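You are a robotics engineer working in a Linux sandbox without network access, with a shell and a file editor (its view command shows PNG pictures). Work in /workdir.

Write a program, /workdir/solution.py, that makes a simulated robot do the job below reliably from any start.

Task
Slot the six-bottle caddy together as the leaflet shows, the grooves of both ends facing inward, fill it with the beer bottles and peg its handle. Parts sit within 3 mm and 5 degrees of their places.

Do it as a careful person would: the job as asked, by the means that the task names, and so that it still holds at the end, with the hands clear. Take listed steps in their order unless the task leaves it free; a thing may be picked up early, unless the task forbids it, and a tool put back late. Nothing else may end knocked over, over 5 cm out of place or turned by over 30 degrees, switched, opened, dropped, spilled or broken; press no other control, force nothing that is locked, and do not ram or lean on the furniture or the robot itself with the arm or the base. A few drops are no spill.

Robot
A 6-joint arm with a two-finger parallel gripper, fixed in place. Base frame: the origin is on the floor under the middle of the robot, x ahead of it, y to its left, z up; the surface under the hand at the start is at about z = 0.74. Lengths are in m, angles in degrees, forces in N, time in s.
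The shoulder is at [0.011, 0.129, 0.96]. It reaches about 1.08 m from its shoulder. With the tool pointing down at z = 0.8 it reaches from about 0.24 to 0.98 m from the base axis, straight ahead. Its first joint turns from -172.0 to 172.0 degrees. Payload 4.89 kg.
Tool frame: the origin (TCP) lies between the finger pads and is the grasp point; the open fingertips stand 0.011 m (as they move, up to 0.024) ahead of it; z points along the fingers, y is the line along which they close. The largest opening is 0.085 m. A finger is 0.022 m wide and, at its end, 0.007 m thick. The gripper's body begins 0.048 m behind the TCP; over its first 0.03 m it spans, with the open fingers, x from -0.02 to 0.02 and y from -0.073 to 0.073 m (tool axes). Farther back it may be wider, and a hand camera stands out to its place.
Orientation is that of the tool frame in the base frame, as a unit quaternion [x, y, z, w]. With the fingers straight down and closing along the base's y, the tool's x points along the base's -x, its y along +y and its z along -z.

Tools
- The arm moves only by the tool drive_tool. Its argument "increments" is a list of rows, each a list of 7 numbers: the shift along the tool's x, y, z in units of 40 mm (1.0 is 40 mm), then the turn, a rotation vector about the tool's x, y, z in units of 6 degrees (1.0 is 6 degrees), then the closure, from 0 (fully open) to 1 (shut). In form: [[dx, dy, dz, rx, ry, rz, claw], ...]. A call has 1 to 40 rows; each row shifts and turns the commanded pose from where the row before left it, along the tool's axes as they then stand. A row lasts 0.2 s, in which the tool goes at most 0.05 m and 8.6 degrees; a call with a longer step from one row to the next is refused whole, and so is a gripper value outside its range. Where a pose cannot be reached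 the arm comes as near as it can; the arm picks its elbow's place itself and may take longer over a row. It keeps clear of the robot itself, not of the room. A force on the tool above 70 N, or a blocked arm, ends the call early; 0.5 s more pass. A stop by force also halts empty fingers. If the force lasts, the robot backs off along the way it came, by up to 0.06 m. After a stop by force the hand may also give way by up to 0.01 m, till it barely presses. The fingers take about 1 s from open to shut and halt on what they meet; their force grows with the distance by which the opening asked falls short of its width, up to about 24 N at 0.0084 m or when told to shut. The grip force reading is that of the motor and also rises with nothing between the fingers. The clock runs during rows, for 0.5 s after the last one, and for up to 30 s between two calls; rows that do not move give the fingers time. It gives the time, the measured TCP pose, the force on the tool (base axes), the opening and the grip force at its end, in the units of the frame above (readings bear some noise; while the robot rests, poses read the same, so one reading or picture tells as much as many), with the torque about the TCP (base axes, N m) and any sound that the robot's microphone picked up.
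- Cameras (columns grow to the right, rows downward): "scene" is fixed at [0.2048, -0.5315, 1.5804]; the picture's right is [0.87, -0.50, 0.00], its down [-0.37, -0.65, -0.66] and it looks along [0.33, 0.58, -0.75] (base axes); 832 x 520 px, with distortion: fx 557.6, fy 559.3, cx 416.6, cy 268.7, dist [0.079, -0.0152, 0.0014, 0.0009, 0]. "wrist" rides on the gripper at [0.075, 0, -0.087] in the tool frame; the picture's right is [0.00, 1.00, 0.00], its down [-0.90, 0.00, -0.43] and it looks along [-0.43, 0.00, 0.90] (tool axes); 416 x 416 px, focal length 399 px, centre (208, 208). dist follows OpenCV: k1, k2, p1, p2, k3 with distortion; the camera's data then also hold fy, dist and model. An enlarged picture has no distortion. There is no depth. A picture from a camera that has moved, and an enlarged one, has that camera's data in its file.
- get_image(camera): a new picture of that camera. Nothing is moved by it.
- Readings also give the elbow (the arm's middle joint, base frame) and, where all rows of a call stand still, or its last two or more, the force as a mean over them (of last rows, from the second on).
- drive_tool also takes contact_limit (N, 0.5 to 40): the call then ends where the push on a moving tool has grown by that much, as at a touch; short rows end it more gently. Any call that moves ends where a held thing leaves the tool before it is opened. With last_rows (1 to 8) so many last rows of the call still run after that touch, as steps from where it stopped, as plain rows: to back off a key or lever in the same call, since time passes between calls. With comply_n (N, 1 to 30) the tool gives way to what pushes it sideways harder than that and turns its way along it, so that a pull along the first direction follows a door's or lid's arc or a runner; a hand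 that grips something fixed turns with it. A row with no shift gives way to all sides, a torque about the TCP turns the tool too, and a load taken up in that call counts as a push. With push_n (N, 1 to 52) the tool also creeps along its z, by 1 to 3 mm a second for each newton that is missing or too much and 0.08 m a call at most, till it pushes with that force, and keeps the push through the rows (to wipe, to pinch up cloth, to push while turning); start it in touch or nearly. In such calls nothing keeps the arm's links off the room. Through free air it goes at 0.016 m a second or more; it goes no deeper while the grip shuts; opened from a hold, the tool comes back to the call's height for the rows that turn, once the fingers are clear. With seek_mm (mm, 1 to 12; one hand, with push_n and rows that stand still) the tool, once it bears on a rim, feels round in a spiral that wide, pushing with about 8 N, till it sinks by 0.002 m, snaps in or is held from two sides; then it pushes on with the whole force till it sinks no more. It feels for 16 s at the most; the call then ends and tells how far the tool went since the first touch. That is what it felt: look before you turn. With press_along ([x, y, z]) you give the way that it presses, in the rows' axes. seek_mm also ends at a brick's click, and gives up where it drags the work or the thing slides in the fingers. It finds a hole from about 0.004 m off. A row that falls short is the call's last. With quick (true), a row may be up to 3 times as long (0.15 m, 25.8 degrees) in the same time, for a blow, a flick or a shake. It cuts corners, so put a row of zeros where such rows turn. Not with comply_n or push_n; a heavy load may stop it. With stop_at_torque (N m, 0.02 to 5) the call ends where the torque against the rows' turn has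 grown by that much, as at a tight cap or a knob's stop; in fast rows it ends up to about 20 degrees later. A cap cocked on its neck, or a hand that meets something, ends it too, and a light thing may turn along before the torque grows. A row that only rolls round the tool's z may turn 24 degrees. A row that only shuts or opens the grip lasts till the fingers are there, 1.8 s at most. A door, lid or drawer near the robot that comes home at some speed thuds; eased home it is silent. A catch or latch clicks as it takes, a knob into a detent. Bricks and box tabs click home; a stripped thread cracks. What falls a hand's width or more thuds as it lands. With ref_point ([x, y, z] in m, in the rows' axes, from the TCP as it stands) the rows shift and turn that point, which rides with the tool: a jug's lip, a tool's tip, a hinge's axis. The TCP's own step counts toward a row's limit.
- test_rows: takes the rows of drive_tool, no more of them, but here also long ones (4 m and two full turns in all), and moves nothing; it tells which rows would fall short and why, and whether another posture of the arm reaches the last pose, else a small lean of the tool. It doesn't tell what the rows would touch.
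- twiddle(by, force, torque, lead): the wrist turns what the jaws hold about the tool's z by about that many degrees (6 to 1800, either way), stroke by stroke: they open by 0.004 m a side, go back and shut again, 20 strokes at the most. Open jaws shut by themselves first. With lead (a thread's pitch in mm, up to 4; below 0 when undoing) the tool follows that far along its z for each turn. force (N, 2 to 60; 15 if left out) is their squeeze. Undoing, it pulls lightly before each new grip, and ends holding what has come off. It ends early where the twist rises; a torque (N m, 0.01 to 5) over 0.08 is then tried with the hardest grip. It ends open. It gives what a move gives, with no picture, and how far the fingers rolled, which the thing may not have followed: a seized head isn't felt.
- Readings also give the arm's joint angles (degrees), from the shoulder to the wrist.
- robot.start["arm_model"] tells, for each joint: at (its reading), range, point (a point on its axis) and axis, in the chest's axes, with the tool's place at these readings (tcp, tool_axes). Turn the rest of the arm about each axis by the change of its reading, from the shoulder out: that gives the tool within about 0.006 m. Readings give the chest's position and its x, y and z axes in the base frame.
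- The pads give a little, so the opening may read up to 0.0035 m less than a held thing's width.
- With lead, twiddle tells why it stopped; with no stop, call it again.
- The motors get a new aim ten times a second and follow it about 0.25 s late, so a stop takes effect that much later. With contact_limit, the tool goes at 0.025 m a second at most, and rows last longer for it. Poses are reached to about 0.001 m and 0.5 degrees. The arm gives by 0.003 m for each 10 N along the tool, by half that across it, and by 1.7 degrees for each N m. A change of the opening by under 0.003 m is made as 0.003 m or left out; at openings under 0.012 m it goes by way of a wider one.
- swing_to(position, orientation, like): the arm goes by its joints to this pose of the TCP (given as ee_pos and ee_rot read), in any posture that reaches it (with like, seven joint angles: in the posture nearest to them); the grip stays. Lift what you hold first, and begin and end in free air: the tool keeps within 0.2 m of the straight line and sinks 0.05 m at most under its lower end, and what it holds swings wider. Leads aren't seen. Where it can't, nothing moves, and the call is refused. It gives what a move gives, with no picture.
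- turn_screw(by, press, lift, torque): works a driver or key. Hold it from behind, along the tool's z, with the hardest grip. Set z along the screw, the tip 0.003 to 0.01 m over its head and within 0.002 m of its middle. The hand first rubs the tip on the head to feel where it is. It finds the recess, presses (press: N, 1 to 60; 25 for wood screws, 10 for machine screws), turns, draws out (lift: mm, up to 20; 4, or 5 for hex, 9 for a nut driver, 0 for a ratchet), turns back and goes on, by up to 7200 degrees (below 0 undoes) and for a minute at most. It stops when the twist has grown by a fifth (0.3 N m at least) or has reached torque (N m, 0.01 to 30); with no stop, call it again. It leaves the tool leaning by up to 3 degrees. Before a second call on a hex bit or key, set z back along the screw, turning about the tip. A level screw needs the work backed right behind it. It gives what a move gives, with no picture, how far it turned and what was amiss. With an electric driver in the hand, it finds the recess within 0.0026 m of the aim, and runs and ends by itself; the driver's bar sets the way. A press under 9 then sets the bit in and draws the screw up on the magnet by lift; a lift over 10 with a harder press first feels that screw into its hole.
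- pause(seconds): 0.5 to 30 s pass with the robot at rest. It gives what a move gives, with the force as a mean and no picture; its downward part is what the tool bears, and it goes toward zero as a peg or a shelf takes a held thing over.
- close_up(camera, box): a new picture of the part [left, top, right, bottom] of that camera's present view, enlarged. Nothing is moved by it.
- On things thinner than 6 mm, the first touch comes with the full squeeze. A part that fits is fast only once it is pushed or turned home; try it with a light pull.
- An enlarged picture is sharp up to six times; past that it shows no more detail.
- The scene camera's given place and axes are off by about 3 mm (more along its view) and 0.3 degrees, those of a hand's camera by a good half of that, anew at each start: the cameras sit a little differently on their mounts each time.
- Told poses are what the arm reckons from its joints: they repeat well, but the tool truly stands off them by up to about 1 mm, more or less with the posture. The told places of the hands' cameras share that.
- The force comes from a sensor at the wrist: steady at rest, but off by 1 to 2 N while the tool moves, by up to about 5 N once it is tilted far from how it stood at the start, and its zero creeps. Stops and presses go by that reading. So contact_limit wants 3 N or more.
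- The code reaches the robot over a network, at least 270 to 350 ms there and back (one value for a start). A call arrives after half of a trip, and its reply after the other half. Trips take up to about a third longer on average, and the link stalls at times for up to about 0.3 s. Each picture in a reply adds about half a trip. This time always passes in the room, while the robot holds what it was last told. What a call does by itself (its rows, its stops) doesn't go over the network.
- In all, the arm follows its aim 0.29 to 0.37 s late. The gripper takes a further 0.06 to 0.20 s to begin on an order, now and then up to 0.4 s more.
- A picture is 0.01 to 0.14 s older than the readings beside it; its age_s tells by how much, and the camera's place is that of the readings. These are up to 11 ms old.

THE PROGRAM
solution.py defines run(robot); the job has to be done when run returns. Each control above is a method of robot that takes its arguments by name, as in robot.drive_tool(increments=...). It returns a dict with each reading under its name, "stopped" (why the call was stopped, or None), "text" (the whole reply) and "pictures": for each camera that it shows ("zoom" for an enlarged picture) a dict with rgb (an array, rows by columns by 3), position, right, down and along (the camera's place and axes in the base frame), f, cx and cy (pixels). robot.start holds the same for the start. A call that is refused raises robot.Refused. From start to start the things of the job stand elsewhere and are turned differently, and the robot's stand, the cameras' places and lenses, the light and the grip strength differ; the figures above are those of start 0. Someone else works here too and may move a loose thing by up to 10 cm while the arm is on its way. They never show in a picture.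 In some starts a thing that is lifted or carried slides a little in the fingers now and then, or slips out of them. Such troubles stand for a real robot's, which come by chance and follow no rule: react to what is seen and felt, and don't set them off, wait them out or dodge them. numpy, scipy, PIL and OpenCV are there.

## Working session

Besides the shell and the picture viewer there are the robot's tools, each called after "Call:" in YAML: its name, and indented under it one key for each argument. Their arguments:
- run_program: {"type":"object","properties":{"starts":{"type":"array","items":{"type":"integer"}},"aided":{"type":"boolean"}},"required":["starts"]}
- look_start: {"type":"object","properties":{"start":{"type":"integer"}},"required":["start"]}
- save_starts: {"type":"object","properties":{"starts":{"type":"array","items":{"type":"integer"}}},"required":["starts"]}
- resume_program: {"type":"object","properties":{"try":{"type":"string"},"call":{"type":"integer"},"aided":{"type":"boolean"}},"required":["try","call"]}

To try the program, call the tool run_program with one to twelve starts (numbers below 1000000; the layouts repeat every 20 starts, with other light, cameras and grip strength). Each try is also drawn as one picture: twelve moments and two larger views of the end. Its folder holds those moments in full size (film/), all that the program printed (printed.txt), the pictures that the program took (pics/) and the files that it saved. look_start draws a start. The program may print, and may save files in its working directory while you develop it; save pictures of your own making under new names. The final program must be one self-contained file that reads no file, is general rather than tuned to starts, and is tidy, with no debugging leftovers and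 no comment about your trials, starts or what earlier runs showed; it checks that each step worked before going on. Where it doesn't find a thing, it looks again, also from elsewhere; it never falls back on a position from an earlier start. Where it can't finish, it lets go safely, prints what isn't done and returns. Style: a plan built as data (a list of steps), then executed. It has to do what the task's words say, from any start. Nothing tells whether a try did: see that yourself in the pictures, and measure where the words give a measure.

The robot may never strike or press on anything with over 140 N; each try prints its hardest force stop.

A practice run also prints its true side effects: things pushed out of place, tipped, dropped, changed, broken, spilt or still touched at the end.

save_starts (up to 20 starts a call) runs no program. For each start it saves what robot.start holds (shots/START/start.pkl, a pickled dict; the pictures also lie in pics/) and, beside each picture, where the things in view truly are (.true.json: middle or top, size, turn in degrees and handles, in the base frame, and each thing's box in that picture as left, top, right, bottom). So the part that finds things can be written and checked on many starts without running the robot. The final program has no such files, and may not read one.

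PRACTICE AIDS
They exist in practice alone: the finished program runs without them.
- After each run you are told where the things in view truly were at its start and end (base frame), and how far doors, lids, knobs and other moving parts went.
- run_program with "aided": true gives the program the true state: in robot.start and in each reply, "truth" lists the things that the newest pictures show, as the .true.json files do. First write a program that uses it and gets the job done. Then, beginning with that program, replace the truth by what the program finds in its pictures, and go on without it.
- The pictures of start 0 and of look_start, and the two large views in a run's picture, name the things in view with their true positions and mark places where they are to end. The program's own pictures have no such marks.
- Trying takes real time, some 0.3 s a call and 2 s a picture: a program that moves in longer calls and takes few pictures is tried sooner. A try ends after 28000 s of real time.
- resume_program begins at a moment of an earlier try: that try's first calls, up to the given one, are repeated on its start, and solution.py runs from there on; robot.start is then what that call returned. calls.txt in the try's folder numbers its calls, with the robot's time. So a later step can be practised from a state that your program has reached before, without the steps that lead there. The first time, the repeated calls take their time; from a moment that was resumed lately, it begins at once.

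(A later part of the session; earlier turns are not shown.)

```bash
cd /workdir; cat src/c_vision.py
```

```text
# ---------------------------------------------------------------- pictures

class View:
    """One picture with the pose that the robot tells for its camera."""

    def __init__(self, picture):
        self.rgb = np.asarray(picture["rgb"])
        self.f, self.centre = picture["f"], np.array([picture["cx"], picture["cy"]])
        axes = np.column_stack([picture[k] for k in ("right", "down", "along")])
        self.told = np.eye(4)
        self.told[:3, :3] = Rotation.from_matrix(axes).as_matrix()
        self.told[:3, 3] = np.array(picture["position"]) * 1000
        self.camera, self.tool, self.subject, self.blockers = self.told, None, None, []
        self.size = np.array(self.rgb.shape[1::-1])
        self.tone = cv2.GaussianBlur(np.sqrt(self.rgb.astype(np.float32) + 8), (0, 0), 0.7)
        self.layers = [self.tone]

    def since(self, earlier):
        """This view without the edges that an earlier picture of the same place has too."""
        view = copy(self)
        view.layers = [self.tone] + ([self.tone - earlier.tone] if earlier else [])
        return view

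    def pixels(self, local):
        return self.centre + self.f * local[..., :2] / np.maximum(local[..., 2:], 1.0)

    def project(self, points):
        return self.pixels(apply(inverse(self.camera), points))

    def inside(self, pixels, margin=4):
        return np.all((pixels > margin) & (pixels < self.size - margin), axis=-1)

    def sample(self, pixels, image=None):
        """The picture's values on a 2-d grid of pixels."""
        grid = (pixels - 0.5).astype(np.float32)
        return cv2.remap(self.tone if image is None else image, grid[..., 0], grid[..., 1],
                         cv2.INTER_LINEAR, borderMode=cv2.BORDER_REPLICATE)


def hidden(points, eye, bodies, margin):
    """Which points lie behind one of the bodies, (shape, pose) pairs, seen from eye, by more than the margin."""
    result = np.zeros(len(points), bool)
    for shape, T in bodies:
        inv = inverse(T)
        start, ray = apply(inv, points), apply(inv, eye) - apply(inv, points)
        for planes in shape.solids:
            depth = start @ planes[:, :3].T + planes[:, 3] + margin
            rate = ray @ planes[:, :3].T
            cut = -depth / np.where(np.abs(rate) < 1e-9, 1e-9, rate)
            enter = np.where(rate < 0, cut, 0).max(1)
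            leave = np.where(rate >= 0, cut, 1).min(1)
            result |= np.maximum(enter, 0) < np.minimum(leave, 1)
    return result


def visible_edges(view, shape, T, blockers, spacing=5):
    """The edge points that the view shows, with their pixels, pixel normals, mm per pixel, weights and tangents."""
    local = inverse(view.camera) @ T
    scale = max(np.linalg.norm(local[:3, 3]), 150.0) / view.f
    points, tangents, counts = shape.outline(spacing * scale, inverse(local)[:3, 3])
    seen = apply(local, points)
    pixels = view.pixels(seen)
    along = view.pixels(apply(local, points + tangents)) - pixels
    scales = seen[:, 2] / view.f
    weights = 0.5 / np.sqrt(np.maximum(counts, 3)) / ((0.12 + 3e-4 * seen[:, 2]) ** 2 + (0.35 * scales) ** 2)
    keep = view.inside(pixels) & (seen[:, 2] > 20) & (np.linalg.norm(along, axis=1) * scales > 0.25)
    for bodies, margin in (([(shape, T)], 1.1), ([*blockers, *view.blockers], 0.2)):
        keep[keep] = ~hidden(apply(T, points[keep]), view.camera[:3, 3], bodies, margin)
    normals = unit(along[keep])[:, ::-1] * [-1, 1]
    return points[keep], pixels[keep], normals, scales[keep], weights[keep], tangents[keep]


def find_edges(view, pixels, normals, reach):
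    """The offset along each normal of the likeliest picture edge within reach, and its strength."""
    step = max(0.5, reach.max() / 40)
    count = int(np.ceil((reach.max() + 2) / step))
    offsets = np.arange(-count, count + 1) * step
    tangents = np.column_stack([normals[:, 1], -normals[:, 0]])
    line = pixels[:, None] + offsets[None, :, None] * normals[:, None]
    profiles = np.mean([[view.sample(line + s * tangents[:, None], layer) for layer in view.layers]
                        for s in (-3, -1.5, 0, 1.5, 3)], axis=0)
    slope = np.linalg.norm(profiles[:, :, 2:] - profiles[:, :, :-2], axis=3).min(0) / (2 * step)
    left, mid, right = slope[:, :-2], slope[:, 1:-1], slope[:, 2:]
    offsets = offsets[2:-2]
    near = np.exp(-1.5 * (offsets / reach[:, None]) ** 2) * (np.abs(offsets) <= reach[:, None])
    score = np.where((mid >= left) & (mid > right), np.sqrt(mid) * near, 0)
    rows, best = np.arange(len(pixels)), score.argmax(1)
    a, b, c = left[rows, best], mid[rows, best], right[rows, best]
    fine = np.clip(0.5 * (a - c) / np.minimum(a - 2 * b + c, -1e-6), -0.5, 0.5)
    return offsets[best] + fine * step, np.where(score[rows, best] > 0, b, 0)


@dataclass
class Fit:
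    """Fitted values and how sure they are; for each sighting, the edge points in view and those that agree."""
    values: np.ndarray
    spread: np.ndarray
    shown: np.ndarray
    agreed: np.ndarray
    pose: np.ndarray = None

    def support(self, which=slice(None)):
        return self.agreed[which].sum() / (self.shown[which].sum() + 3)

    def merit(self):
        return self.agreed.sum() * self.support()


def adjust(sightings, blockers, sigmas, reaches):
    """Finds the values that lay model edges on picture edges.

    A sighting is (view, shape, place); place(values) is the shape's pose as that view sees it.
    sigmas tell how far each value may be from zero, reaches how far (mm) each round looks.
    """
    sigmas = np.array(sigmas, float)
    free = np.flatnonzero(sigmas > 0)
    values, spread = np.zeros(len(sigmas)), sigmas.copy()
    for reach in reaches:
        found = []
        for k, (view, shape, place) in enumerate(sightings):
            fellows = [(s, at(values)) for v, s, at in sightings if v.rgb is view.rgb and at is not place]
            points, pixels, normals, scales, weights, _ = visible_edges(view, shape, place(values), [*blockers, *fellows])
            if len(points):
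                offsets, strength = find_edges(view, pixels, normals, np.maximum(reach / scales, 1.5))
                goal = (pixels * normals).sum(1) + offsets
                found.append((view, place, points, normals, goal, scales, weights, strength, np.full(len(goal), k)))
        if not found:
            return Fit(values, spread, np.zeros(len(sightings)), np.zeros(len(sightings)))

        def misses(v):
            return np.concatenate([((view.project(apply(place(v), points)) * normals).sum(1) - goal) * scales
                                   for view, place, points, normals, goal, scales, *_ in found])

        scales, weights, strength, owner = (np.concatenate([f[k] for f in found]) for k in (5, 6, 7, 8))
        trust = np.clip((strength - 0.04) / 0.2, 0, 1)
        noise = np.hypot(0.15, 0.35 * scales)
        miss = misses(values)
        slopes = np.column_stack([(misses(values + 0.01 * np.eye(len(values))[k]) - miss) / 0.01 for k in free])
        change = np.zeros(len(free))
        for width in (1.0, 0.6, 0.4, 0.3, 0.3, 0.3):
            rest = miss + slopes @ change
            weight = weights * trust / (1 + (rest / np.maximum(width * reach, noise)) ** 2) ** 2
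            normal = slopes.T @ (slopes * weight[:, None]) + np.diag(sigmas[free] ** -2)
            change = -np.linalg.solve(normal, slopes.T @ (weight * miss) + values[free] / sigmas[free] ** 2)
        values[free] += change
    spread[free] = np.sqrt(np.diag(np.linalg.inv(normal)))
    agree = (np.abs(miss + slopes @ change) < np.hypot(0.5, 0.8 * scales)) * np.clip(2 * trust, 0, 1)
    return Fit(values, spread, *(np.bincount(owner, w, len(sightings)) for w in (np.ones(len(owner)), agree)))


NEAR, WIDE = (3.5, 2.5, 1.5, 1, 0.8), (8, 5, 3, 2, 1.2, 0.8)
FLAT = (6, 6, 0.5, 0, 0, 3)


def fit_pose(views, shape, guess, sigmas, blockers=(), reaches=NEAR, pivot=None):
    """The pose near guess at which the shape matches the views; sigmas are in the pivot's axes, or in level ones."""
    def place(values):
        return about_frame(levelled(guess) if pivot is None else pivot, values) @ guess

    fit = adjust([(view, shape, place) for view in views], blockers, sigmas, reaches)
    fit.pose = place(fit.values)
    return fit


def edge_directions(layers, blur):
    """How strongly and in which direction edges run that all layers have, as doubled-angle vectors."""
    slopes = np.array([[cv2.Sobel(layer, -1, k, 1 - k, scale=0.125) for k in (0, 1)] for layer in layers])
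    (xx, xy), (_, yy) = np.einsum("aijk,bijk->abij", slopes[0], slopes[0])
    energy = (slopes ** 2).sum((1, 4)).min(0)
    weight = energy / (energy + 0.06) / (xx + yy + 1e-6)
    return cv2.GaussianBlur(np.dstack([(yy - xx) * weight, -2 * xy * weight]), (0, 0), blur)


def apart(shape, poses, distance, count):
    """The first few of the poses that lie well apart."""
    chosen = []
    for T in poses:
        if len(chosen) < count and all(travel(shape, T, other) > distance for other in chosen):
            chosen.append(T)
    return chosen


def scour(views, shape, guess, spans, sigmas, blockers=(), pivot=None):
    """Fits of the shape at the likeliest poses within those spans of guess, which are taken like the sigmas."""
    pivot, rng, models = levelled(guess) if pivot is None else pivot, np.random.default_rng(0), []
    for view in views:
        points, _, _, scales, _, tangents = visible_edges(view, shape, guess, blockers, 8)
        if len(points):
            field = edge_directions(view.layers, 1.1 / scales.mean())
            models.append((view, np.stack([points, points + tangents]), field))
    tries = np.zeros((1, 6))
    for share in (1, 0.15, 0.05):
        jitter = rng.uniform(-share, share, (6000, 6)) * spans
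        tries = np.r_[tries, np.clip(rng.choice(tries, len(jitter)) + jitter, -np.array(spans), spans)]
        turns, moves = Rotation.from_rotvec(np.radians(tries[:, 3:])), np.tile(np.eye(4), (len(tries), 1, 1))
        moves[:, :3, :3], moves[:, :3, 3] = turns.as_matrix(), turns.apply(tries[:, :3])
        poses, scores = pivot @ moves @ inverse(pivot) @ guess, np.zeros(len(tries))
        for view, points, field in models:
            local = inverse(view.camera) @ poses
            here, ahead = view.pixels(points[:, None] @ local[:, :3, :3].transpose(0, 2, 1) + local[:, None, :3, 3])
            angle = 2 * np.arctan2(*np.moveaxis(ahead - here, 2, 0))
            scores += (view.sample(here, field) * np.dstack([np.cos(angle), np.sin(angle)])).sum((1, 2))
        order = np.argsort(-scores)[:150]
        tries = tries[order]
    return [fit_pose(views, shape, T, sigmas, blockers, NEAR[1:], pivot) for T in apart(shape, poses[order], 2, 4)]


def likeliest(*arguments):
    return max(scour(*arguments), key=Fit.merit)


def edge_field(view, xs, ys, z, cell):
    """The edge directions on the level z, on a grid."""
    fine = [(v[:, None] + np.array([-1, 1]) * cell / 4).ravel().astype(np.float32) for v in (xs, ys)]
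    to_camera = inverse(view.camera).astype(np.float32)
    pixels = view.pixels(fine[0][:, None, None] * to_camera[:3, 0] + fine[1][None, :, None] * to_camera[:3, 1]
                         + z * to_camera[:3, 2] + to_camera[:3, 3])
    field = edge_directions([view.sample(pixels, layer) for layer in view.layers], 1.2) * view.inside(pixels)[..., None]
    return cv2.resize(field, (len(ys), len(xs)), interpolation=cv2.INTER_AREA)


def search(views, shape, stances, xs, ys, cell, count):
    """The poses, out of the stances moved anywhere within xs and ys, at which the views best show the shape."""
    pad = int(max(np.abs(apply(T, shape.skin)[:, :2]).max() for T in stances) / cell) + 2
    grid = [np.arange(low - pad * cell, high + (pad + 1) * cell, cell) for low, high in (xs, ys)]
    rows, columns = (len(g) - 2 * pad for g in grid)
    middle = np.array([np.mean(xs), np.mean(ys), 0])
    fields, found = {}, []
    for stance in stances:
        score, T = np.zeros((rows, columns), np.float32), shifted(stance, middle)
        for view in views:
            eye = view.camera[:3, 3]
            points, tangents, _ = shape.outline(2.5 * cell, apply(inverse(T), eye))
            chosen = np.linspace(0, len(points) - 1, min(len(points), 160)).astype(int)
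            points, tangents = apply(T, points[chosen]), tangents[chosen] @ T[:3, :3].T
            keep = ~hidden(points, eye, [(shape, T)], 1.1)
            for point, tangent in zip(points[keep], tangents[keep]):
                level = round(point[2] / cell) * cell
                if (view, level) not in fields:
                    fields[view, level] = cv2.split(edge_field(view, *grid, level, cell))
                slant = (point - eye) / (point[2] - eye[2])
                i, j = np.clip(np.round((point - middle + slant * (level - point[2]))[:2] / cell).astype(int) + pad,
                               0, 2 * pad)
                angle = 2 * np.arctan2(*(tangent - slant * tangent[2])[1::-1])
                for field, share in zip(fields[view, level], (np.cos(angle), np.sin(angle))):
                    cv2.scaleAdd(field[i:i + rows, j:j + columns], share, score, score)
        peaks = np.argwhere(score == cv2.dilate(score, np.ones((7, 7))))
        for i, j in peaks[np.argsort(-score[tuple(peaks.T)])[:count]]:
            found.append((score[i, j], shifted(stance, [grid[0][i + pad], grid[1][j + pad], 0])))
    return apart(shape, [T for _, T in sorted(found, key=first, reverse=True)], 4 * cell, count)


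def travel(shape, A, B):
    """The farthest that any point of the shape lies apart between two poses."""
    return np.linalg.norm(apply(A, shape.skin) - apply(B, shape.skin), axis=1).max()


def spot(views, shape, stances, xs, ys, cell, blockers=(), count=4):
    """Fits of the shape at the likeliest places within xs and ys, the best first."""
    fits = []
    for T in search(views, shape, stances, xs, ys, cell, count):
        finer = [pose(yaw=turn) @ shifted(T, -T[:3, 3] * [1, 1, 0]) for turn in range(-3, 4)]
        T, = search(views, shape, finer, about(3 * cell, T[0, 3]), about(3 * cell, T[1, 3]), 2, 1)
        fits.append(fit_pose(views, shape, T, (6, 6, 3, 0, 0, 3), blockers))
        fits[-1].pose[2, 3] = T[2, 3]
    return sorted(fits, key=Fit.merit, reverse=True)


def reddish(view, distance):
    """The pixels of narrow things, about that far away, that are more wine-red than what surrounds them."""
    red = cv2.GaussianBlur(np.log(view.tone) @ np.float32([1.4, -2.4, 1]), (0, 0), 0.5 * view.f / distance)
    wide, narrow = (cv2.getStructuringElement(cv2.MORPH_ELLIPSE, (int(mm * view.f / distance) | 1,) * 2) for mm in (22, 4))
    return cv2.morphologyEx(np.uint8(cv2.morphologyEx(red, cv2.MORPH_TOPHAT, wide) > 0.05), cv2.MORPH_OPEN, narrow)


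def rays(view, pixels):
    return unit(np.c_[(pixels - view.centre) / view.f, np.ones(len(pixels))]) @ view.camera[:3, :3].T


def overlap(view, mask, shape, T):
    """How well the shape at T and the mask's pixels round it cover each other, from 0 to 1."""
    eye, outline = view.camera[:3, 3], view.project(apply(T, shape.skin))
    margin = 0.3 * np.ptp(outline, axis=0).max()
    pixels = np.mgrid[0:1:40j, 0:1:40j].reshape(2, -1).T * (np.ptp(outline, axis=0) + 2 * margin) + outline.min(0) - margin
    covered = hidden(eye + 2000 * rays(view, pixels), eye, [(shape, T)], 0)
    marked = (view.sample(pixels[None], mask)[0] > 0) & view.inside(pixels)
    return (covered & marked).sum() / (covered | marked).sum()


def spot_reddish(view, shape, stances, possible):
    """The possible poses, out of the stances moved anywhere, of a small reddish shape; the likeliest first."""
    eye, found = view.camera[:3, 3], []
    distance = (stances[0][2, 3] - eye[2]) / view.camera[2, 2]
    mask, middles = reddish(view, distance), [apply(T, shape.skin).mean(0) for T in stances]
    _, _, stats, centres = cv2.connectedComponentsWithStats(mask)
    areas = stats[:, cv2.CC_STAT_AREA] * (distance / view.f) ** 2
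    for ray in rays(view, centres + 0.5)[(areas > 70) & (areas < 900)]:
        poses = (shifted(T, eye + ray * (middle[2] - eye[2]) / ray[2] - middle) for T, middle in zip(stances, middles))
        found += sorted(((overlap(view, mask, shape, T), T) for T in poses if possible(T)), key=first)[-1:]
    return [T for score, T in sorted(found, key=first, reverse=True) if score > 0.45]
```

```bash
cd /workdir; cat src/d_arm.py src/e_room.py
```

```text
# ---------------------------------------------------------------- the arm

DOWN = np.diag([-1.0, 1.0, -1.0, 1.0])
MOUNT = np.array([[0, -0.9027, -0.4303, 75.0], [1, 0, 0, 0], [0, -0.4303, 0.9027, -87.4], [0, 0, 0, 1]])
BASE = np.array([60.0, 0.0, 960.0])
UPPER_ARM, FOREARM, WRIST_SIDE, WRIST_STEP, HAND_LENGTH = 425.0, 392.0, 134.0, 99.8, 242.0
LINK_RADIUS, FULL_OPENING, SENSOR_BACK = 55.0, 85.0, 142.0


def tool_pose(position, yaw=0.0, lean=0.0):
    """Fingers down, closing along the yawed y, the camera at -x; a lean above zero points them away from it."""
    return pose(*position, yaw) @ DOWN @ motion([0, 0, 0, 0, -lean, 0])


def wrist_axes(position, pointing):
    """The wrist's place from the base, the axis of the shoulder and that of the middle wrist joint."""
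    wrist = position - HAND_LENGTH * pointing - BASE
    swing = np.arctan2(wrist[1], wrist[0]) - np.arcsin(min(1.0, WRIST_SIDE / np.hypot(*wrist[:2])))
    across = np.array([-np.sin(swing), np.cos(swing), 0])
    return wrist, across, unit(np.cross(pointing, across))


def roll(T):
    """The last joint's angle."""
    middle = wrist_axes(T[:3, 3], T[:3, 2])[2]
    return np.degrees(np.arctan2(middle @ T[:3, 1], -middle @ T[:3, 0]))


def rolled(position, pointing, angle):
    """The tool pose with the last joint at that angle."""
    T, x = pose(*position), -wrist_axes(position, pointing)[2]
    T[:3, :3] = np.column_stack([x, np.cross(pointing, x), pointing])
    return T @ pose(yaw=angle)


def skeleton(T):
    """The corners of the arm from the shoulder to the hand; None where the pose is out of easy reach."""
    wrist, across, middle = wrist_axes(T[:3, 3], T[:3, 2])
    tip, ahead = wrist - WRIST_STEP * middle, np.cross(across, UP)
    span = np.hypot(tip @ ahead, tip[2])
    if not 230 < span < 806 or tip @ ahead < 90 or abs(roll(T)) > 168 or abs(across @ T[:3, 2]) > 0.9:
        return None
    rise = np.arctan2(tip[2], tip @ ahead) + np.arccos((UPPER_ARM ** 2 + span ** 2 - FOREARM ** 2) / (2 * UPPER_ARM * span))
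    elbow, side = UPPER_ARM * (np.cos(rise) * ahead + np.sin(rise) * UP), WRIST_SIDE * across
    return BASE + np.array([side, elbow + side, elbow, tip - side, tip, wrist, wrist + 60 * T[:3, 2]])


def robot_bodies(T, opening):
    """The whole robot as it hides things from a camera that stands apart."""
    links, corners = Shape(), skeleton(T)
    if corners is not None:
        ball = unit(np.array([way for way in product((-1, 0, 1), repeat=3) if any(way)]))
        for a, b, radius in zip(corners, corners[1:], (60, 60, 48, 48, 46, 44)):
            hull = ConvexHull(np.concatenate([a + radius * ball, b + radius * ball]))
            links.solids.append(np.unique(hull.equations.round(6), axis=0))
    return [(fingers(round(opening), 2.0), T), (PALM, T), (links, np.eye(4))]


def between(A, B, step=40.0, turn=7.0):
    """Evenly spaced poses after A up to B."""
    change = vector(inverse(A) @ B)
    count = max(1, int(np.ceil(max(np.linalg.norm(change[:3]) / step, np.linalg.norm(change[3:]) / turn))))
    return [A @ motion(change * k / count) for k in range(1, count + 1)]


def arc(A, B):
    """Poses after A up to B that swing round the base and keep the last joint within its range."""
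    def state(T):
        out = T[:3, 3] - BASE
        return np.r_[np.hypot(*out[:2]), np.arctan2(out[1], out[0]), out[2], roll(T), T[:3, 2]]

    a, b = state(A), state(B)
    count = int(np.linalg.norm((b - a) / [30, 30 / a[0], 30, 6, 0.1, 0.1, 0.1])) + 1
    states = (a + (b - a) * k / count for k in range(1, count))
    return [rolled(BASE + [s[0] * np.cos(s[1]), s[0] * np.sin(s[1]), s[2]], unit(s[4:]), s[3]) for s in states] + [B]


class Arm:
    """Moves the tool and takes pictures; poses are in the frame in which the hand camera is placed."""

    def __init__(self, robot):
        self.robot, self.reply = robot, {}
        self.pose, self.offset = np.eye(4), np.zeros(3)
        self.hand_fix, self.scene_fix = np.eye(4), np.eye(4)
        self.asked = FULL_OPENING
        self.scene = robot.start["pictures"]["scene"]
        self.note(robot.start)
        self.hand_view(robot.start["pictures"]["wrist"], 1.0)

    def note(self, reply):
        self.pose = self.pose.copy()
        if list(reply["ee_rot"]) != list(self.reply.get("ee_rot", ())):
            self.pose[:3, :3] = Rotation.from_quat(reply["ee_rot"]).as_matrix()
        self.pose[:3, 3] = np.array(reply["ee_pos"]) * 1000 + self.offset
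        self.force = np.array(reply["contact_force"])
        self.torque = reply["wrist_torque"] + np.cross(self.pose[:3, 2] * SENSOR_BACK / 1000, self.force)
        self.width, self.reply = reply["width"] * 1000, reply

    def drive(self, path, **options):
        """Runs the tool through the poses of path, one row each; tells why it stopped early, if it did."""
        claw = float(np.clip(1 - self.asked / FULL_OPENING, 0, 1))
        rows = [[*map(float, vector(inverse(a) @ b) / [40, 40, 40, 6, 6, 6]), claw]
                for a, b in zip([self.pose] + path, path)]
        for k in range(0, len(rows), 40):
            self.note(self.robot.drive_tool(increments=rows[k:k + 40], **options))
            if self.reply["stopped"]:
                break
        return self.reply["stopped"]

    def move(self, target, step=10.0, **options):
        return self.drive(between(self.pose, target, step, step / 4), **options)

    def shift(self, offset, step=10.0, **options):
        return self.move(shifted(self.pose, offset), step, **options)

    def pads(self):
        """The level frame between the pads, about whose y a held part can turn."""
        return levelled(along(self.pose, z=14))

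    def grip(self, opening):
        self.asked = opening
        self.drive([self.pose])

    def hand_view(self, picture, gain=0.2):
        view = View(picture)
        view.camera, view.tool = view.told @ self.hand_fix, view.told @ inverse(MOUNT)
        view.blockers = [(fingers(round(self.width), 2.0), view.tool)]
        self.offset += gain * (view.tool[:3, 3] - np.array(self.reply["ee_pos"]) * 1000 - self.offset)
        self.pose = view.tool
        return view

    def zoom(self, camera, pixels, size, least):
        """An enlarged picture of the box round the pixels, in a picture of that size."""
        low, high = pixels.min(0), pixels.max(0)
        sides = np.clip((high - low) * 1.1, least, size).astype(int)
        corner = np.clip((low + high - sides) / 2, 0, size - sides).astype(int)
        return self.robot.close_up(camera=camera, box=[*map(int, corner), *map(int, corner + sides)])["pictures"]["zoom"]

    def look(self, points=None, least=110):
        """A picture from the hand camera, enlarged round the points if there are any."""
        if points is None:
            return self.hand_view(self.robot.get_image(camera="wrist")["pictures"]["wrist"])
        local = apply(inverse(self.pose @ MOUNT @ self.hand_fix), points)
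        pixels = np.clip(208 + 399.2 * local[:, :2] / np.maximum(local[:, 2:], 1), 0, 416)
        return self.hand_view(self.zoom("wrist", pixels, np.array([416, 416]), least))

    def look_from_afar(self, points):
        """An enlarged picture of the points from the scene camera."""
        whole = View(self.scene)
        whole.camera = self.scene_fix @ whole.told
        view = View(self.zoom("scene", whole.project(points), whole.size, 80))
        view.camera, view.blockers = self.scene_fix @ view.told, robot_bodies(self.pose, self.width)
        view.subject = points
        return view


# ---------------------------------------------------------------- routes

CRUISE_Z = 1010.0


@dataclass(eq=False)
class Thing:
    shape: Shape
    pose: np.ndarray
    kind: object = None
    home: tuple = None       # its tray and its place there
    base: object = None      # the tray or the caddy's floor that it now sits on
    seat: np.ndarray = None  # its place on the floor, once it is built in


class Room:
    """What stands where, and ways for the hand through it; a load is a thing with its pose in the tool frame."""

    def __init__(self):
        self.things = [Thing(TABLE, pose(z=TABLE_Z))]

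    def add(self, *fields):
        self.things.append(Thing(*fields))
        return self.things[-1]

    def bodies(self, *but):
        return [(thing.shape, thing.pose) for thing in self.things if thing not in but]

    def gaps(self, poses, opening, load=None, but=(), most=40.0):
        """For each tool pose, how far robot and load stay from everything; below zero in touch or out of reach."""
        skin = np.concatenate([PALM.skin, fingers(round(opening)).skin]
                              + ([apply(load[1], load[0].shape.skin)] if load else []))
        bodies = [(shape, inverse(T), apply(T, shape.skin))
                  for shape, T in self.bodies(*but, *(load or ())[:1])]
        lows, highs = (np.array([pick(points, axis=0) for _, _, points in bodies]) for pick in (np.min, np.max))
        result = np.full(len(poses), most)
        for k, T in enumerate(poses):
            corners = skeleton(T)
            if corners is None:
                result[k] = -1000
                continue
            links = spaced(np.stack([corners[2:-1], corners[3:]], 1), 30.0)[0]
            for points, radius in ((apply(T, skin), 0), (links, LINK_RADIUS)):
                reach = most + radius
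                for b in np.flatnonzero(np.all((lows < points.max(0) + reach) & (highs > points.min(0) - reach), 1)):
                    near = points[np.all((points > lows[b] - reach) & (points < highs[b] + reach), 1)]
                    local = apply(bodies[b][1], near).T
                    for planes in bodies[b][0].solids if len(near) else ():
                        result[k] = min(result[k], (planes[:, :3] @ local + planes[:, 3:]).max(0).min() - radius)
        return result

    def route(self, start, goal, opening, load=None):
        """Rows from start to goal, high above the table where the reach allows, and slower close to things."""
        ends = self.gaps([start, goal], opening, load)
        if ends[1] < 0:
            return None
        for stops in self.detours(start, goal, load):
            path = [start]
            for stop in stops + [goal]:
                path += arc(path[-1], stop) if travel(PALM, path[-1], stop) > 0.01 else []
            if any(skeleton(T) is None for T in path[1:]):
                continue
            gaps = self.gaps(path, opening, load)
            aside = np.array([[np.hypot(*(T - end)[:2, 3]) + abs(roll(T) - roll(end)) for end in (start, goal)]
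                              for T in path])
            if np.all(gaps >= np.minimum(15, (np.minimum(ends - 1, 1.5) + 0.3 * aside).min(1))):
                steps = np.clip(np.minimum(gaps[:-1], gaps[1:]), 8, 40)
                return [T for a, b, step in zip(path, path[1:], steps) for T in between(a, b, step, step / 5)] + [goal]
        return None

    def detours(self, start, goal, load):
        """Lists of stops between start and goal, the plainest first."""
        if travel(PALM, start, goal) < 100:
            yield []
        skin = np.concatenate([fingers(0).skin] + ([apply(load[1], load[0].shape.skin)] if load else []))
        hang = max(T[2, 3] - apply(T, skin)[:, 2].min() for T in (start, goal))
        lowest = max(start[2, 3], goal[2, 3])
        heights = [*np.arange(CRUISE_Z + hang, lowest, -30), lowest]
        for height, inward in product(heights, (0, 100, 200)):
            up, down = (raised(T, height) for T in (start, goal))
            yield [up, drawn_in(up, height, inward), drawn_in(down, height, inward), down]


def raised(T, height):
    """T lifted toward that height as far as the arm reaches."""
    for z in np.arange(height, T[2, 3], -10):
        if skeleton(lifted := shifted(T, UP * (z - T[2, 3]))) is not None:
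            return lifted
    return T


def drawn_in(T, height, least):
    """T at that height, drawn toward the base by least or as much more as the arm needs."""
    inward = unit((BASE - T[:3, 3]) * [1, 1, 0])
    for way in range(least, 400, 10):
        moved = rolled(T[:3, 3] + inward * way + UP * (height - T[2, 3]), T[:3, 2], roll(T))
        if skeleton(moved) is not None:
            return moved
    return T
```

```bash
cd /workdir; cat src/f_parts.py src/h_plan.py
```

```text
# ---------------------------------------------------------------- the parts

UPRIGHT, LYING, ON_FACE = np.eye(4), motion([0, 0, 0, 0, 90, 0]), motion([0, 0, 0, 90, 0, 0])
ROUND, LEANS = tuple(range(0, 360, 30)), (0, -15, 15, -28, 28)


@dataclass(eq=False)
class Kind:
    """How one kind of part is handled."""
    name: str
    shape: Shape
    widths: tuple            # between pads that close along its x, y or z
    margin: float            # by which the fingers are wider as they come and go
    grips: list              # tool poses in the part's frame, the best first
    tips: np.ndarray         # its leading corners
    turns: tuple = (0, 180)  # turns about z that leave the part the same
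    lift: float = 16         # takes it clear of its tray
    push: float = 5          # seats it, in N
    slack: float = 10        # by which it may seem short of its seat and yet be past every edge
    fallen: tuple = (ON_FACE,)
    heavy: bool = False      # it would swing in the fingers if it were lifted lying
    side_holds: list = ()    # grips for shifting it where it lies awkwardly

    def width(self, grip):
        return self.widths[np.abs(grip[:3, 1]).argmax()]

    def opening(self, grip):
        return min(self.width(grip) + self.margin, FULL_OPENING)

    def turned(self, T):
        return [T @ pose(yaw=turn) for turn in self.turns]

    def is_round(self):
        return self.turns is ROUND

    def rests(self):
        """The poses, on the level z = 0, in which a stray part can still be taken."""
        step = 15 if self.shape is PEG else 5
        poses = [pose(yaw=a) @ T for T in self.fallen for a in range(0, 360 // len(self.turns) if T is UPRIGHT else 360, step)]
        return [shifted(T, -UP * apply(T, self.shape.skin)[:, 2].min()) for T in poses]

    def way_out(self, T):
        """The poses that take the part clear from T; a heavy one that lies is first stood on its foot."""
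        poses, lying = [T], T[2, 2] < 0.9
        if lying and self.heavy:
            foot = pose(*apply(T, self.tips).mean(0)[:2], apply(T, self.shape.skin)[:, 2].min())
            turn = unit(np.cross(T[:3, 2], UP)) * np.degrees(np.arccos(T[2, 2]))
            poses = [about_frame(foot, [0, 0, 0, *turn * share]) @ T for share in np.linspace(0, 1, 24)]
        return poses[1:] + between(poses[-1], shifted(poses[-1], (UP if lying else T[:3, 2]) * self.lift), 4)


def grips(x, depth, leans, yaws=(0,), beyond=0):
    """Tool poses with the fingertips that deep below the part's origin, or so far beyond."""
    return [along(tool_pose([x, 0, -depth], yaw, lean), z=beyond - fingertip(10)) for lean in leans for yaw in yaws]


def corner_grips(x, z, width, yaws=(0,)):
    """Tool poses that take a lying part there with the pads' lowest corners; they lean the other way once it is upright."""
    return [pose(yaw=yaw) @ along(tool_pose([x, 0, z], 0, lean), x=11, z=-fingertip(width))
            for lean in (45, 55, 35, 65) for yaw in yaws]


def corners(xs, ys, z):
    return np.array(list(product(xs, ys, [z])), float)


def board(name, shape, thickness, height, margin, grips, half, **handling):
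    """A kind of board; where it lies on a face it can be held by its long edges."""
    holds = [inverse(ON_FACE) @ tool_pose([x, height / 2, 1.5 - thickness / 2 + fingertip(height)], yaw)
             for x in (0, -20, 20) for yaw in (0, 180)]
    return Kind(name, shape, (0, thickness, height), margin, grips, corners(about(half), [0], -height),
                side_holds=holds, **handling)


ENDS = Kind("end", END, (12, 50, 0), 22,
            grips(0, 42 - END_TOP, (*LEANS, -40, 40), (90, -90)) + corner_grips(4.5, HOLE_Z, 50, (0, 180)),
            corners([0], about(45), -TENON), (0,), 26, 10, 7.5, (LYING, inverse(LYING)), heavy=True)
MAPLE, RED = (board(name, SLAT, 6, 28, 16, grips(-28, 15, LEANS), 100) for name in ("maple slat", "red slat"))
LONG = board("long divider", LONG_DIVIDER, 9, 66, 17, grips(15, 24, LEANS), 93, push=8, slack=4)
SHORT = board("short divider", SHORT_DIVIDER, 9, 60, 9, grips(20, 12, (-25,)) + grips(-20, 12, (25,)), 40)
BOTTLES = Kind("bottle", BOTTLE, (26.5, 26.5, 0), 21.5, grips(0, 22, LEANS) + grips(0, 5, (45, -45, 60, -60), beyond=12),
               corners([0], [0], -166), ROUND, 14, 8, fallen=(UPRIGHT, LYING), heavy=True)
HANDLES = Kind("handle", HANDLE, (0, 14.6, 0), 11.4, grips(-22, 15, (25, 12, 0)) + grips(-22, 15, (0, -15), (180,)),
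               corners([HANDLE_HALF], [0], -HANDLE_HEIGHT / 2), lift=20, fallen=(UPRIGHT,))
PEGS = Kind("peg", PEG, (13, 13, 0), 15, grips(0, 10, (0,)) + corner_grips(5, -7, 10),
            corners([0], [0], -43.5), ROUND, 26, 12, 7.5, (UPRIGHT, LYING),
            side_holds=[along(tool_pose([5, 0, -22], 0, lean), x=-11, z=-fingertip(10)) @ pose(yaw=turn)
                        for lean in (92, 105, 120) for turn in (0, 180)])
SECOND_HOLDS = grips(HANDLE_HALF - 65, 15, (0, -15, 15), (180,)) + grips(HANDLE_HALF - 65, 15, (15, 0))

# What each tray holds, in the frame of the middle of its top.
BOARD_TRAY = ([(MAPLE, pose(41, y, 19)) for y in range(-102, 69, 34)]
              + [(LONG, pose(-138, 0, 57, 90)), (SHORT, pose(-94, -73, 51, 90)), (SHORT, pose(-94, 73, 51, 90)),
                 (ENDS, pose(59, 118, 0, -90))])
BOTTLE_TRAY = ([(BOTTLES, pose(x, y, 160)) for y in (18, -58) for x in (-101, -1, 99)]
               + [(PEGS, pose(x, 78, 28)) for x in (-51, 49)]
               + [(HANDLES, pose(-1, 121, 29)), (ENDS, pose(59, -126, 0, 90))])


def assembly(members):
    """One shape out of (shape, pose) pairs."""
    whole = Shape()
    for shape, T in members:
        whole.add(shape, T)
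    return whole


# ---------------------------------------------------------------- the plan

# The leaflet stands behind the caddy and leans back; this wedge, placed by the caddy's floor, holds it.
LEAFLET = Shape().solid([(x, y, z) for y in about(230) for x, z in ((145, 0), (400, 0), (210, 250), (400, 250))])


def slats(kind, layer):
    return [(kind.name, Job.place, kind, pose(0, y, 28 * layer), [(SHOULDER - 28 * (layer - 1), (0.9, 0.55, FREE))])
            for y in about(GROOVE_Y)]


PLAN = [
    ("find the parts", Job.survey),
    *[("end", Job.place, ENDS, pose(x, 0, 0, yaw), [(TENON, (0.55, 0.9, FREE))]) for x, yaw in ((END_X, 180), (-END_X, 0))],
    *slats(MAPLE, 1), *slats(RED, 2), *slats(MAPLE, 3),
    ("long divider", Job.place, LONG, pose(0, 0, 60), [(END_TOP + 6, (3, FREE, FREE)), (6, (0.7, 0.5, FREE), 1, True)]),
    *[("short divider", Job.place, SHORT, pose(x, 0, 60, 90), [(84, (1.1, FREE, FREE)), (30, (0.75, 0.75, FREE))])
      for x in about(NOTCH_X)],
    *[("bottle", Job.place, BOTTLES, pose(x, y, 166), [(165, (3, 3, FREE)), (84, (2.5, 2.5, FREE)), (3, (1, 1, FREE))])
      for x in (2 * NOTCH_X, 0, -2 * NOTCH_X) for y in about(NOTCH_X)],
    ("handle, first end", Job.start_handle, (END_X + 6 + HANDLE_HALF, (FREE, 0.7, 0.8), 9)),
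    ("handle, second end", Job.finish_handle, (HANDLE_HALF - END_X + 6, (FREE, 0.7, 0.8), 9)),
    *[("peg", Job.peg, outward, (15.5, (0.55, 0.55, FREE))) for outward in (1, -1)],
]


def carry_out(job, action, arguments):
    """Tries a step a few times; gives what stood in its way, if it can't be done."""
    trouble = None
    for _ in range(9):
        try:
            if trouble:
                job.recover(trouble)
            return action(job, *arguments)
        except (Trouble, job.arm.robot.Refused) as new:
            trouble = new
    return trouble


def run(robot):
    job = Job(robot)
    for done, (_, action, *arguments) in enumerate(PLAN):
        trouble = carry_out(job, action, arguments)
        if trouble:
            print(f"Stopped: {trouble}. Not done: {', '.join(name for name, *_ in PLAN[done:])}.")
            break
    else:
        print("The caddy is built, filled and pegged.")
    try:
        job.recover(None)
        job.withdraw()
    except (Trouble, robot.Refused) as trouble:
        print(f"The hand could not withdraw: {trouble}.")
```

```bash
cd /workdir; cat src/g1_site.py
```

```text
# ---------------------------------------------------------------- moving and seeing

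class Trouble(Exception):
    """A step did not work out."""

    def __init__(self, text, thing=None):
        super().__init__(text)
        self.thing = thing


class Missing(Trouble):
    """A thing is not where it was last known to be."""


class Awkward(Trouble):
    """No grip on a part, as it lies, takes it to its place."""


# How far a fit may move a thing: three shifts and three turns.
AT_REST, ASKEW = (1.5, 1.5, 0.3, 0.1, 0.1, 0.5), (3, 3, 2, 3, 3, 3)
IN_HAND, SLID = (0.7, 0.8, 0.4, 0.2, 0.6, 0.2), (1.5, 0.8, 3, 0.2, 2, 0.2)
LEANING = (0.3, 0.3, 0.1, 0.1, 0.7, 0.2)
GROUP, SCENE = (1.5, 1.5, 0.7, 0.08, 0.08, 1), (1.5, 1.5, 1.5, 0.12, 0.12, 0.12)
SIDES = ((0, 0), (60, 0), (-60, 0), (0, -25), (120, 0), (-120, 0))


def vantage(target, distance, yaw, lean=0.0):
    """The tool pose that has the target a little above the middle of the hand camera's picture."""
    T = tool_pose([0, 0, 0], yaw, lean)
    camera = T @ MOUNT
    return shifted(T, target - unit(camera[:3, 2] - 0.15 * camera[:3, 1]) * distance - camera[:3, 3])


class Site:
    """The arm, what it holds and what it knows of the table."""

    def __init__(self, robot):
        self.arm, self.room = Arm(robot), Room()
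        self.floor, self.trays, self.rise = None, [], 0.0
        self.load, self.gripped, self.backdrop = None, None, None
        self.surveys, self.ends_lean = 0, False

    def members(self, base):
        return [thing for thing in self.room.things if thing.base is base]

    def built(self, *kinds):
        return [thing for thing in self.members(self.floor) if thing.kind in kinds or not kinds]

    def spare(self, kind):
        return [thing for thing in self.room.things if thing.kind is kind and thing.base is not self.floor]

    def group(self, base, *but):
        """The floor or a tray with the parts that are firm on it, as one shape, and everything else."""
        wobbly = (BOTTLES,) if base is self.floor else (ENDS, PEGS)
        firm = [base] + [thing for thing in self.members(base) if thing not in but and thing.kind not in wobbly]
        shape = assembly((thing.shape, inverse(base.pose) @ thing.pose) for thing in firm)
        return shape, self.room.bodies(*but, *firm)

    def move_group(self, base, T):
        change = T @ inverse(base.pose)
        for thing in (base, *self.members(base)):
            thing.pose = change @ thing.pose

    def level(self, base):
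        return (FLOOR_Z if base is self.floor else TRAY_Z) + self.rise

    def check(self, stopped):
        """Passes on why a move stopped, unless the part has gone from the fingers."""
        if self.load:
            part, hold = self.load
            part.pose = self.arm.pose @ hold
            if self.arm.width < part.kind.width(inverse(hold)) / 2:
                self.load, self.backdrop = None, None
                raise Missing(f"the {part.kind.name} slipped out of the fingers", part)
        return stopped

    def go(self, goal):
        path = self.room.route(self.arm.pose, goal, self.arm.width, self.load)
        if path is None:
            raise Trouble("no clear way for the hand")
        if self.check(self.arm.drive(path)):
            raise Trouble("the hand met something on its way")

    def shift(self, offset, step=10.0, **options):
        return self.check(self.arm.shift(offset, step, **options))

    def tour(self, goals, clearance=20):
        """Takes the hand to each of those poses that it can get to."""
        for T in goals:
            if self.room.gaps([T], self.arm.width, self.load)[0] > clearance and \
                    self.room.route(self.arm.pose, T, self.arm.width, self.load):
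                self.go(T)
                yield T

    def visit(self, target, distance, sides):
        return self.tour(vantage(target, distance, *side) for side in sides)

    def park(self):
        """Takes the hand up and out of the scene camera's way."""
        self.go(tool_pose([380, -np.sign(self.arm.scene["position"][1]) * 250, 1150]))

    def survey(self):
        """Finds the floor and both trays with what they hold; each new survey looks from elsewhere."""
        arm, self.room, self.trays = self.arm, Room(), []
        x, aside = 430 + 45 * (self.surveys % 4), 70 * (-1) ** self.surveys * (self.surveys > 0)
        self.surveys += 1
        stops = sorted((-280, 90, 460), reverse=bool(arm.pose[1, 3] > 90))
        views = [arm.look() for _ in self.tour(tool_pose([x, y + aside, 1190]) for y in stops)]

        def find(shape, z, turn, what):
            fit = spot(views, shape, [pose(z=z, yaw=a) for a in range(0, turn, 4)], (400, 950), (-550, 700), 5)[0]
            if fit.support() < 0.3:
                raise Trouble(f"{what} was not found")
            return fit.pose

        floor = find(FLOOR, FLOOR_Z, 180, "the caddy's floor")
        self.floor = self.room.add(FLOOR, floor @ pose(yaw=0 if floor[:3, 0] @ (floor[:3, 3] - BASE) > 0 else 180))
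        self.room.add(LEAFLET, pose(*floor[:2, 3], TABLE_Z))
        for contents in (BOARD_TRAY, BOTTLE_TRAY):
            whole = assembly([(TRAY, np.eye(4)), *((kind.shape, seat) for kind, seat in contents)])
            tray = self.room.add(TRAY, find(whole, TRAY_Z, 360, "a tray"))
            for kind, seat in contents:
                self.room.add(kind.shape, tray.pose @ seat, kind, (tray, seat), tray)
            self.trays.append(tray)
        self.calibrate()
        views = [self.find_group(tray) for tray in self.trays]
        if None in views:
            raise Trouble("a tray has moved")
        self.tell_slats(views[0])

    def tell_slats(self, view):
        """Two slats are clearly redder than the others."""
        def redness(slat):
            points = apply(slat.pose, corners(np.linspace(-80, 80, 9), [0], 0))
            red, green, blue = np.median(view.sample(view.project(points)[None])[0], axis=0)
            return red / (green + blue)

        slats = sorted(self.spare(MAPLE), key=redness)
        if redness(slats[-2]) < redness(slats[-3]) + 0.08:
            raise Trouble("the red slats were not found")
        slats[-1].kind = slats[-2].kind = RED

    def calibrate(self):
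        """Finds how both cameras truly sit, from the floor seen from several sides."""
        arm, floor = self.arm, self.floor.pose
        others = self.room.bodies(self.floor)
        sides = ((340, 0, -25), (430, 60, 18), (450, 100, 0), (220, 100, 0), (220, 0, 0), (220, -100, 0),
                 (450, -100, 0), (430, -60, 18))
        views = [arm.look(apply(floor, FLOOR.skin)) for _ in self.tour(vantage(floor[:3, 3], *side) for side in sides)]

        def seen_by(view):
            return lambda v: view.camera @ inverse(view.told @ motion(v[6:])) @ floor @ motion(v[:6])

        fit = adjust([(view, FLOOR, seen_by(view)) for view in views], others,
                     (5, 5, 0.3, 0.05, 0.05, 3, 2, 2, 2, 0.25, 0.25, 0.25), (11, *WIDE))
        if len(views) < 3 or min(map(fit.support, range(len(views)))) < 0.4:
            raise Trouble("the caddy's floor has moved")
        arm.hand_fix, floor = motion(fit.values[6:]), floor @ motion(fit.values[:6])
        self.floor.pose, self.rise = floor, floor[2, 3] - FLOOR_Z
        self.park()
        arm.scene_fix = np.eye(4)
        view = arm.look_from_afar(apply(floor, FLOOR.skin * 1.2))
        guess, = search([view], FLOOR, [shifted(floor, -floor[:3, 3] * [1, 1, 0])], about(25, floor[0, 3]),
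                        about(25, floor[1, 3]), 2, 1)
        fit = fit_pose([view], FLOOR, guess, (3, 3, 3, 0.2, 0.2, 0.3), others)
        if fit.support() < 0.3:
            raise Trouble("the caddy's floor has moved")
        arm.scene_fix = floor @ inverse(fit.pose)

    def views(self, *things):
        """A picture from the hand and one from afar that shows those things, framed like the backdrop if there is one."""
        near = self.arm.look()
        self.check(None)
        points = np.concatenate([apply(thing.pose, thing.shape.skin) for thing in things])
        return near, self.arm.look_from_afar(self.backdrop.subject if self.backdrop else points)

    def sight(self, base, *loose, broadside=False):
        """Measures a group, the loose (thing, sigmas) and the held part against each other with both cameras.

        Tells for each loose thing how well it was seen.
        """
        loose = list(loose) + ([(self.load[0], IN_HAND)] if self.load else [])
        ends = [thing for thing in self.members(base) if thing.kind is ENDS]
        views = self.views(base, *ends, *(thing for thing, _ in loose))
        ends = ends if base is self.floor and self.ends_lean else []
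        for end in ends:
            upright = base.pose @ end.seat
            found = likeliest(views, END, upright, (1, 1, 1, 0, 3, 0), (1, 1, 1, 0, 1, 0), self.room.bodies(end)).pose
            end.pose = upright @ motion(vector(inverse(upright) @ found) * [0, 0, 0, 0, 1, 0])
        loose = [(end, LEANING) for end in ends] + loose
        supports = self.match(base, loose, *views)
        if self.backdrop and self.new_hold(*views, broadside):
            supports = self.match(base, loose, *views)
        if ends and np.mean(supports[:len(ends)]) < 0.6:
            raise Missing("the caddy is not where it was", base)
        return supports[len(ends):]

    def match(self, base, loose, near, far):
        """The fit behind sight; it also sets the far view's camera right."""
        things = [thing for thing, _ in loose]
        shape, others = self.group(base, *things)
        origin = pose(*base.pose[:2, 3], self.level(base), heading(base.pose))

        def group(v):
            return origin @ motion(v[6:12])

        def placer(k, thing):
            if self.load and thing is self.load[0]:
                pads, held = self.arm.pads(), self.arm.pose @ self.gripped
                return lambda v: about_frame(pads, v[k:k + 6]) @ held
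            rest = inverse(base.pose) @ thing.pose
            return lambda v: group(v) @ about_frame(levelled(rest), v[k:k + 6]) @ rest

        def from_afar(place):
            return lambda v: about_frame(origin, v[:6]) @ place(v)

        shapes = [shape] + [thing.shape for thing in things]
        places = [group] + [placer(12 + 6 * k, thing) for k, thing in enumerate(things)]
        fars = [far] * len(things) + [far.since(self.backdrop)]
        sightings = [sighting for shape, place, view in zip(shapes, places, fars)
                     for sighting in ((near, shape, place), (view, shape, from_afar(place)))]
        sigmas = np.concatenate([SCENE, GROUP, *(s for _, s in loose)])
        fit = adjust(sightings, others, sigmas, NEAR)
        if min(fit.support(0), fit.support(1)) < 0.75:
            wider = adjust(sightings, others, sigmas, (12, *WIDE))
            if (wider.agreed - fit.agreed)[:2].sum() > 0.15 * fit.shown[:2].sum() + 8:
                fit = wider
        if base is self.floor and fit.support(0) + fit.support(1) < 1.1:
            raise Missing("the caddy is not where it was", base)
        poses = [place(fit.values) for place in places]
        if fit.support(slice(2)) > 0.4:
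            self.move_group(base, poses[0])
        for thing, T in zip(things, poses[1:]):
            thing.pose = T
        if self.load:
            self.load = things[-1], inverse(self.arm.pose) @ poses[-1]
        far.camera = inverse(about_frame(origin, fit.values[:6])) @ far.camera
        return [fit.support(slice(2 * k, 2 * k + 2)) for k in range(1, len(shapes))]

    def new_hold(self, near, far, broadside):
        """Looks for a hold that fits the views better, as after a slide in the fingers; tells whether it took one."""
        part, pads = self.load[0], self.arm.pads()
        views, others = (near, far.since(self.backdrop)), self.room.bodies(part)
        now = fit_pose(views, part.shape, part.pose, IN_HAND, others, NEAR[-1:], pads)

        def gain(fit):
            """How many more edge points agree than it takes to be sure; the far view tells most."""
            needed = min(8 + 0.08 * now.shown[1], 3 * travel(part.shape, fit.pose, now.pose) - 7 if broadside else np.inf)
            near_gain, far_gain = (fit.agreed - fit.shown - now.agreed + now.shown)[0], fit.agreed[1] - now.agreed[1]
            return far_gain + near_gain - max(needed, 0) if fit.support(1) > 0.5 and (broadside or far_gain > 10) else -1

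        spans = (60 if broadside and not part.kind.is_round() else 4, 0, 20, 0, 20, 0)
        best = max(scour(views, part.shape, part.pose, spans, SLID, others, pads), key=gain)
        if gain(best) > 0 or broadside:
            self.gripped = inverse(self.arm.pose) @ (best if gain(best) > 0 else now).pose
        return gain(best) > 0

    def find_group(self, base):
        """Looks for the caddy or a tray round its last place, from one side after another; gives the view that shows it."""
        shape, others = self.group(base)
        stances = [pose(z=self.level(base), yaw=heading(base.pose) + turn) for turn in range(-44, 45, 4)]
        for _ in self.visit(base.pose[:3, 3], 520, SIDES):
            views = [self.arm.look(), self.arm.look_from_afar(apply(base.pose, circle(300, 50, 8)))]
            fit = spot(views, shape, stances, *(about(140, v) for v in base.pose[:2, 3]), 4, others)[0]
            if fit.support() > 0.5:
                self.move_group(base, fit.pose)
                return views[0]
        return None

    def find_part(self, part):
        """Looks for a part in its tray and where it was last, then round these places, and then round its tray."""
        (tray, seat), last = part.home, part.pose
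        part.pose = tray.pose @ seat
        self.find_group(tray)
        places = [last] * (part.base is not tray) + [tray.pose @ seat]
        for T in places[::-1]:
            slotted = T[2, 2] > 0.9 and not part.kind.is_round()
            if self.confirm(part, [T], (70, 2, 35, 5, 22, 1) if slotted else (4, 4, 4, 8, 8, 4), ASKEW):
                return
        ring = sorted(apply(tray.pose, circle(200, 0, 8)), key=lambda place: np.linalg.norm(place - last[:3, 3]))
        for sides, (x, y, _) in product((SIDES, SIDES[::-1]), [T[:3, 3] for T in places[::-1]] + ring):
            for _ in islice(self.visit(np.array([x, y, TABLE_Z]), 400, sides), 1):
                for T in self.strays(part, self.arm.look(), x, y):
                    reversed_ = about_frame(pose(*apply(T, part.shape.skin).mean(0)), [0, 0, 0, 0, 0, 180]) @ T
                    if self.confirm(part, [T, reversed_][:1 + (T[2, 2] < 0.5)], (4, 4, 0, 0, 0, 8), FLAT):
                        return
        raise Trouble(f"the {part.kind.name} was not found again")

    def strays(self, part, view, x, y):
        """The poses round that place at which the view may show the part; pegs are told by their colour."""
        others = self.room.bodies(part, *self.trays)
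        stances = [shifted(T, UP * (z + self.rise)) for T in part.kind.rests() for z in (TABLE_Z, TRAY_Z)]

        def possible(T):
            points = apply(T, part.shape.skin)
            middle = points.mean(0, keepdims=True)
            on_tray = any(np.all(np.abs(apply(inverse(tray.pose), middle)[0, :2]) < (154, 144)) for tray in self.trays)
            rests = abs((TRAY_Z if on_tray else TABLE_Z) + self.rise - points[:, 2].min()) < 5
            return rests and not hidden(middle, view.camera[:3, 3], [*others, *view.blockers], 0)[0]

        if part.kind is PEGS:
            return spot_reddish(view, PEG, stances, possible)
        fits = spot([view], part.shape, stances, about(130, x), about(130, y), 2.5, others, 8)
        return (fit.pose for fit in fits if fit.support() > 0.5 and possible(fit.pose))

    def confirm(self, part, guesses, spans, sigmas):
        """Takes the best pose round the guesses as the part's if it holds from close by, from two sides."""
        points = apply(guesses[0], part.shape.skin)
        distance = 240 + np.ptp(points, axis=0).max() * 0.7
        views = [self.arm.look(points, 160) for _ in islice(self.visit(points.mean(0), distance, SIDES[1:]), 2)]
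        if len(views) < 2:
            return False
        others = self.room.bodies(part, *self.trays)
        fit = max((likeliest(views, part.shape, T, spans, sigmas, others) for T in guesses), key=Fit.merit)
        coloured = part.kind is not PEGS or all(overlap(v, reddish(v, distance), PEG, fit.pose) > 0.45 for v in views)
        log('  confirm', [v.n for v in views], vector(fit.pose), fit.agreed / (fit.shown + 3), np.array([overlap(v, reddish(v, distance), part.shape, fit.pose) for v in views]))
        sunk = apply(fit.pose, part.shape.skin)[:, 2].min() < TABLE_Z + self.rise - 4
        if fit.support() > (0.55 if part.kind.is_round() else 0.68) and coloured and not sunk:
            part.pose, part.base = fit.pose, None
        return part.pose is fit.pose
```

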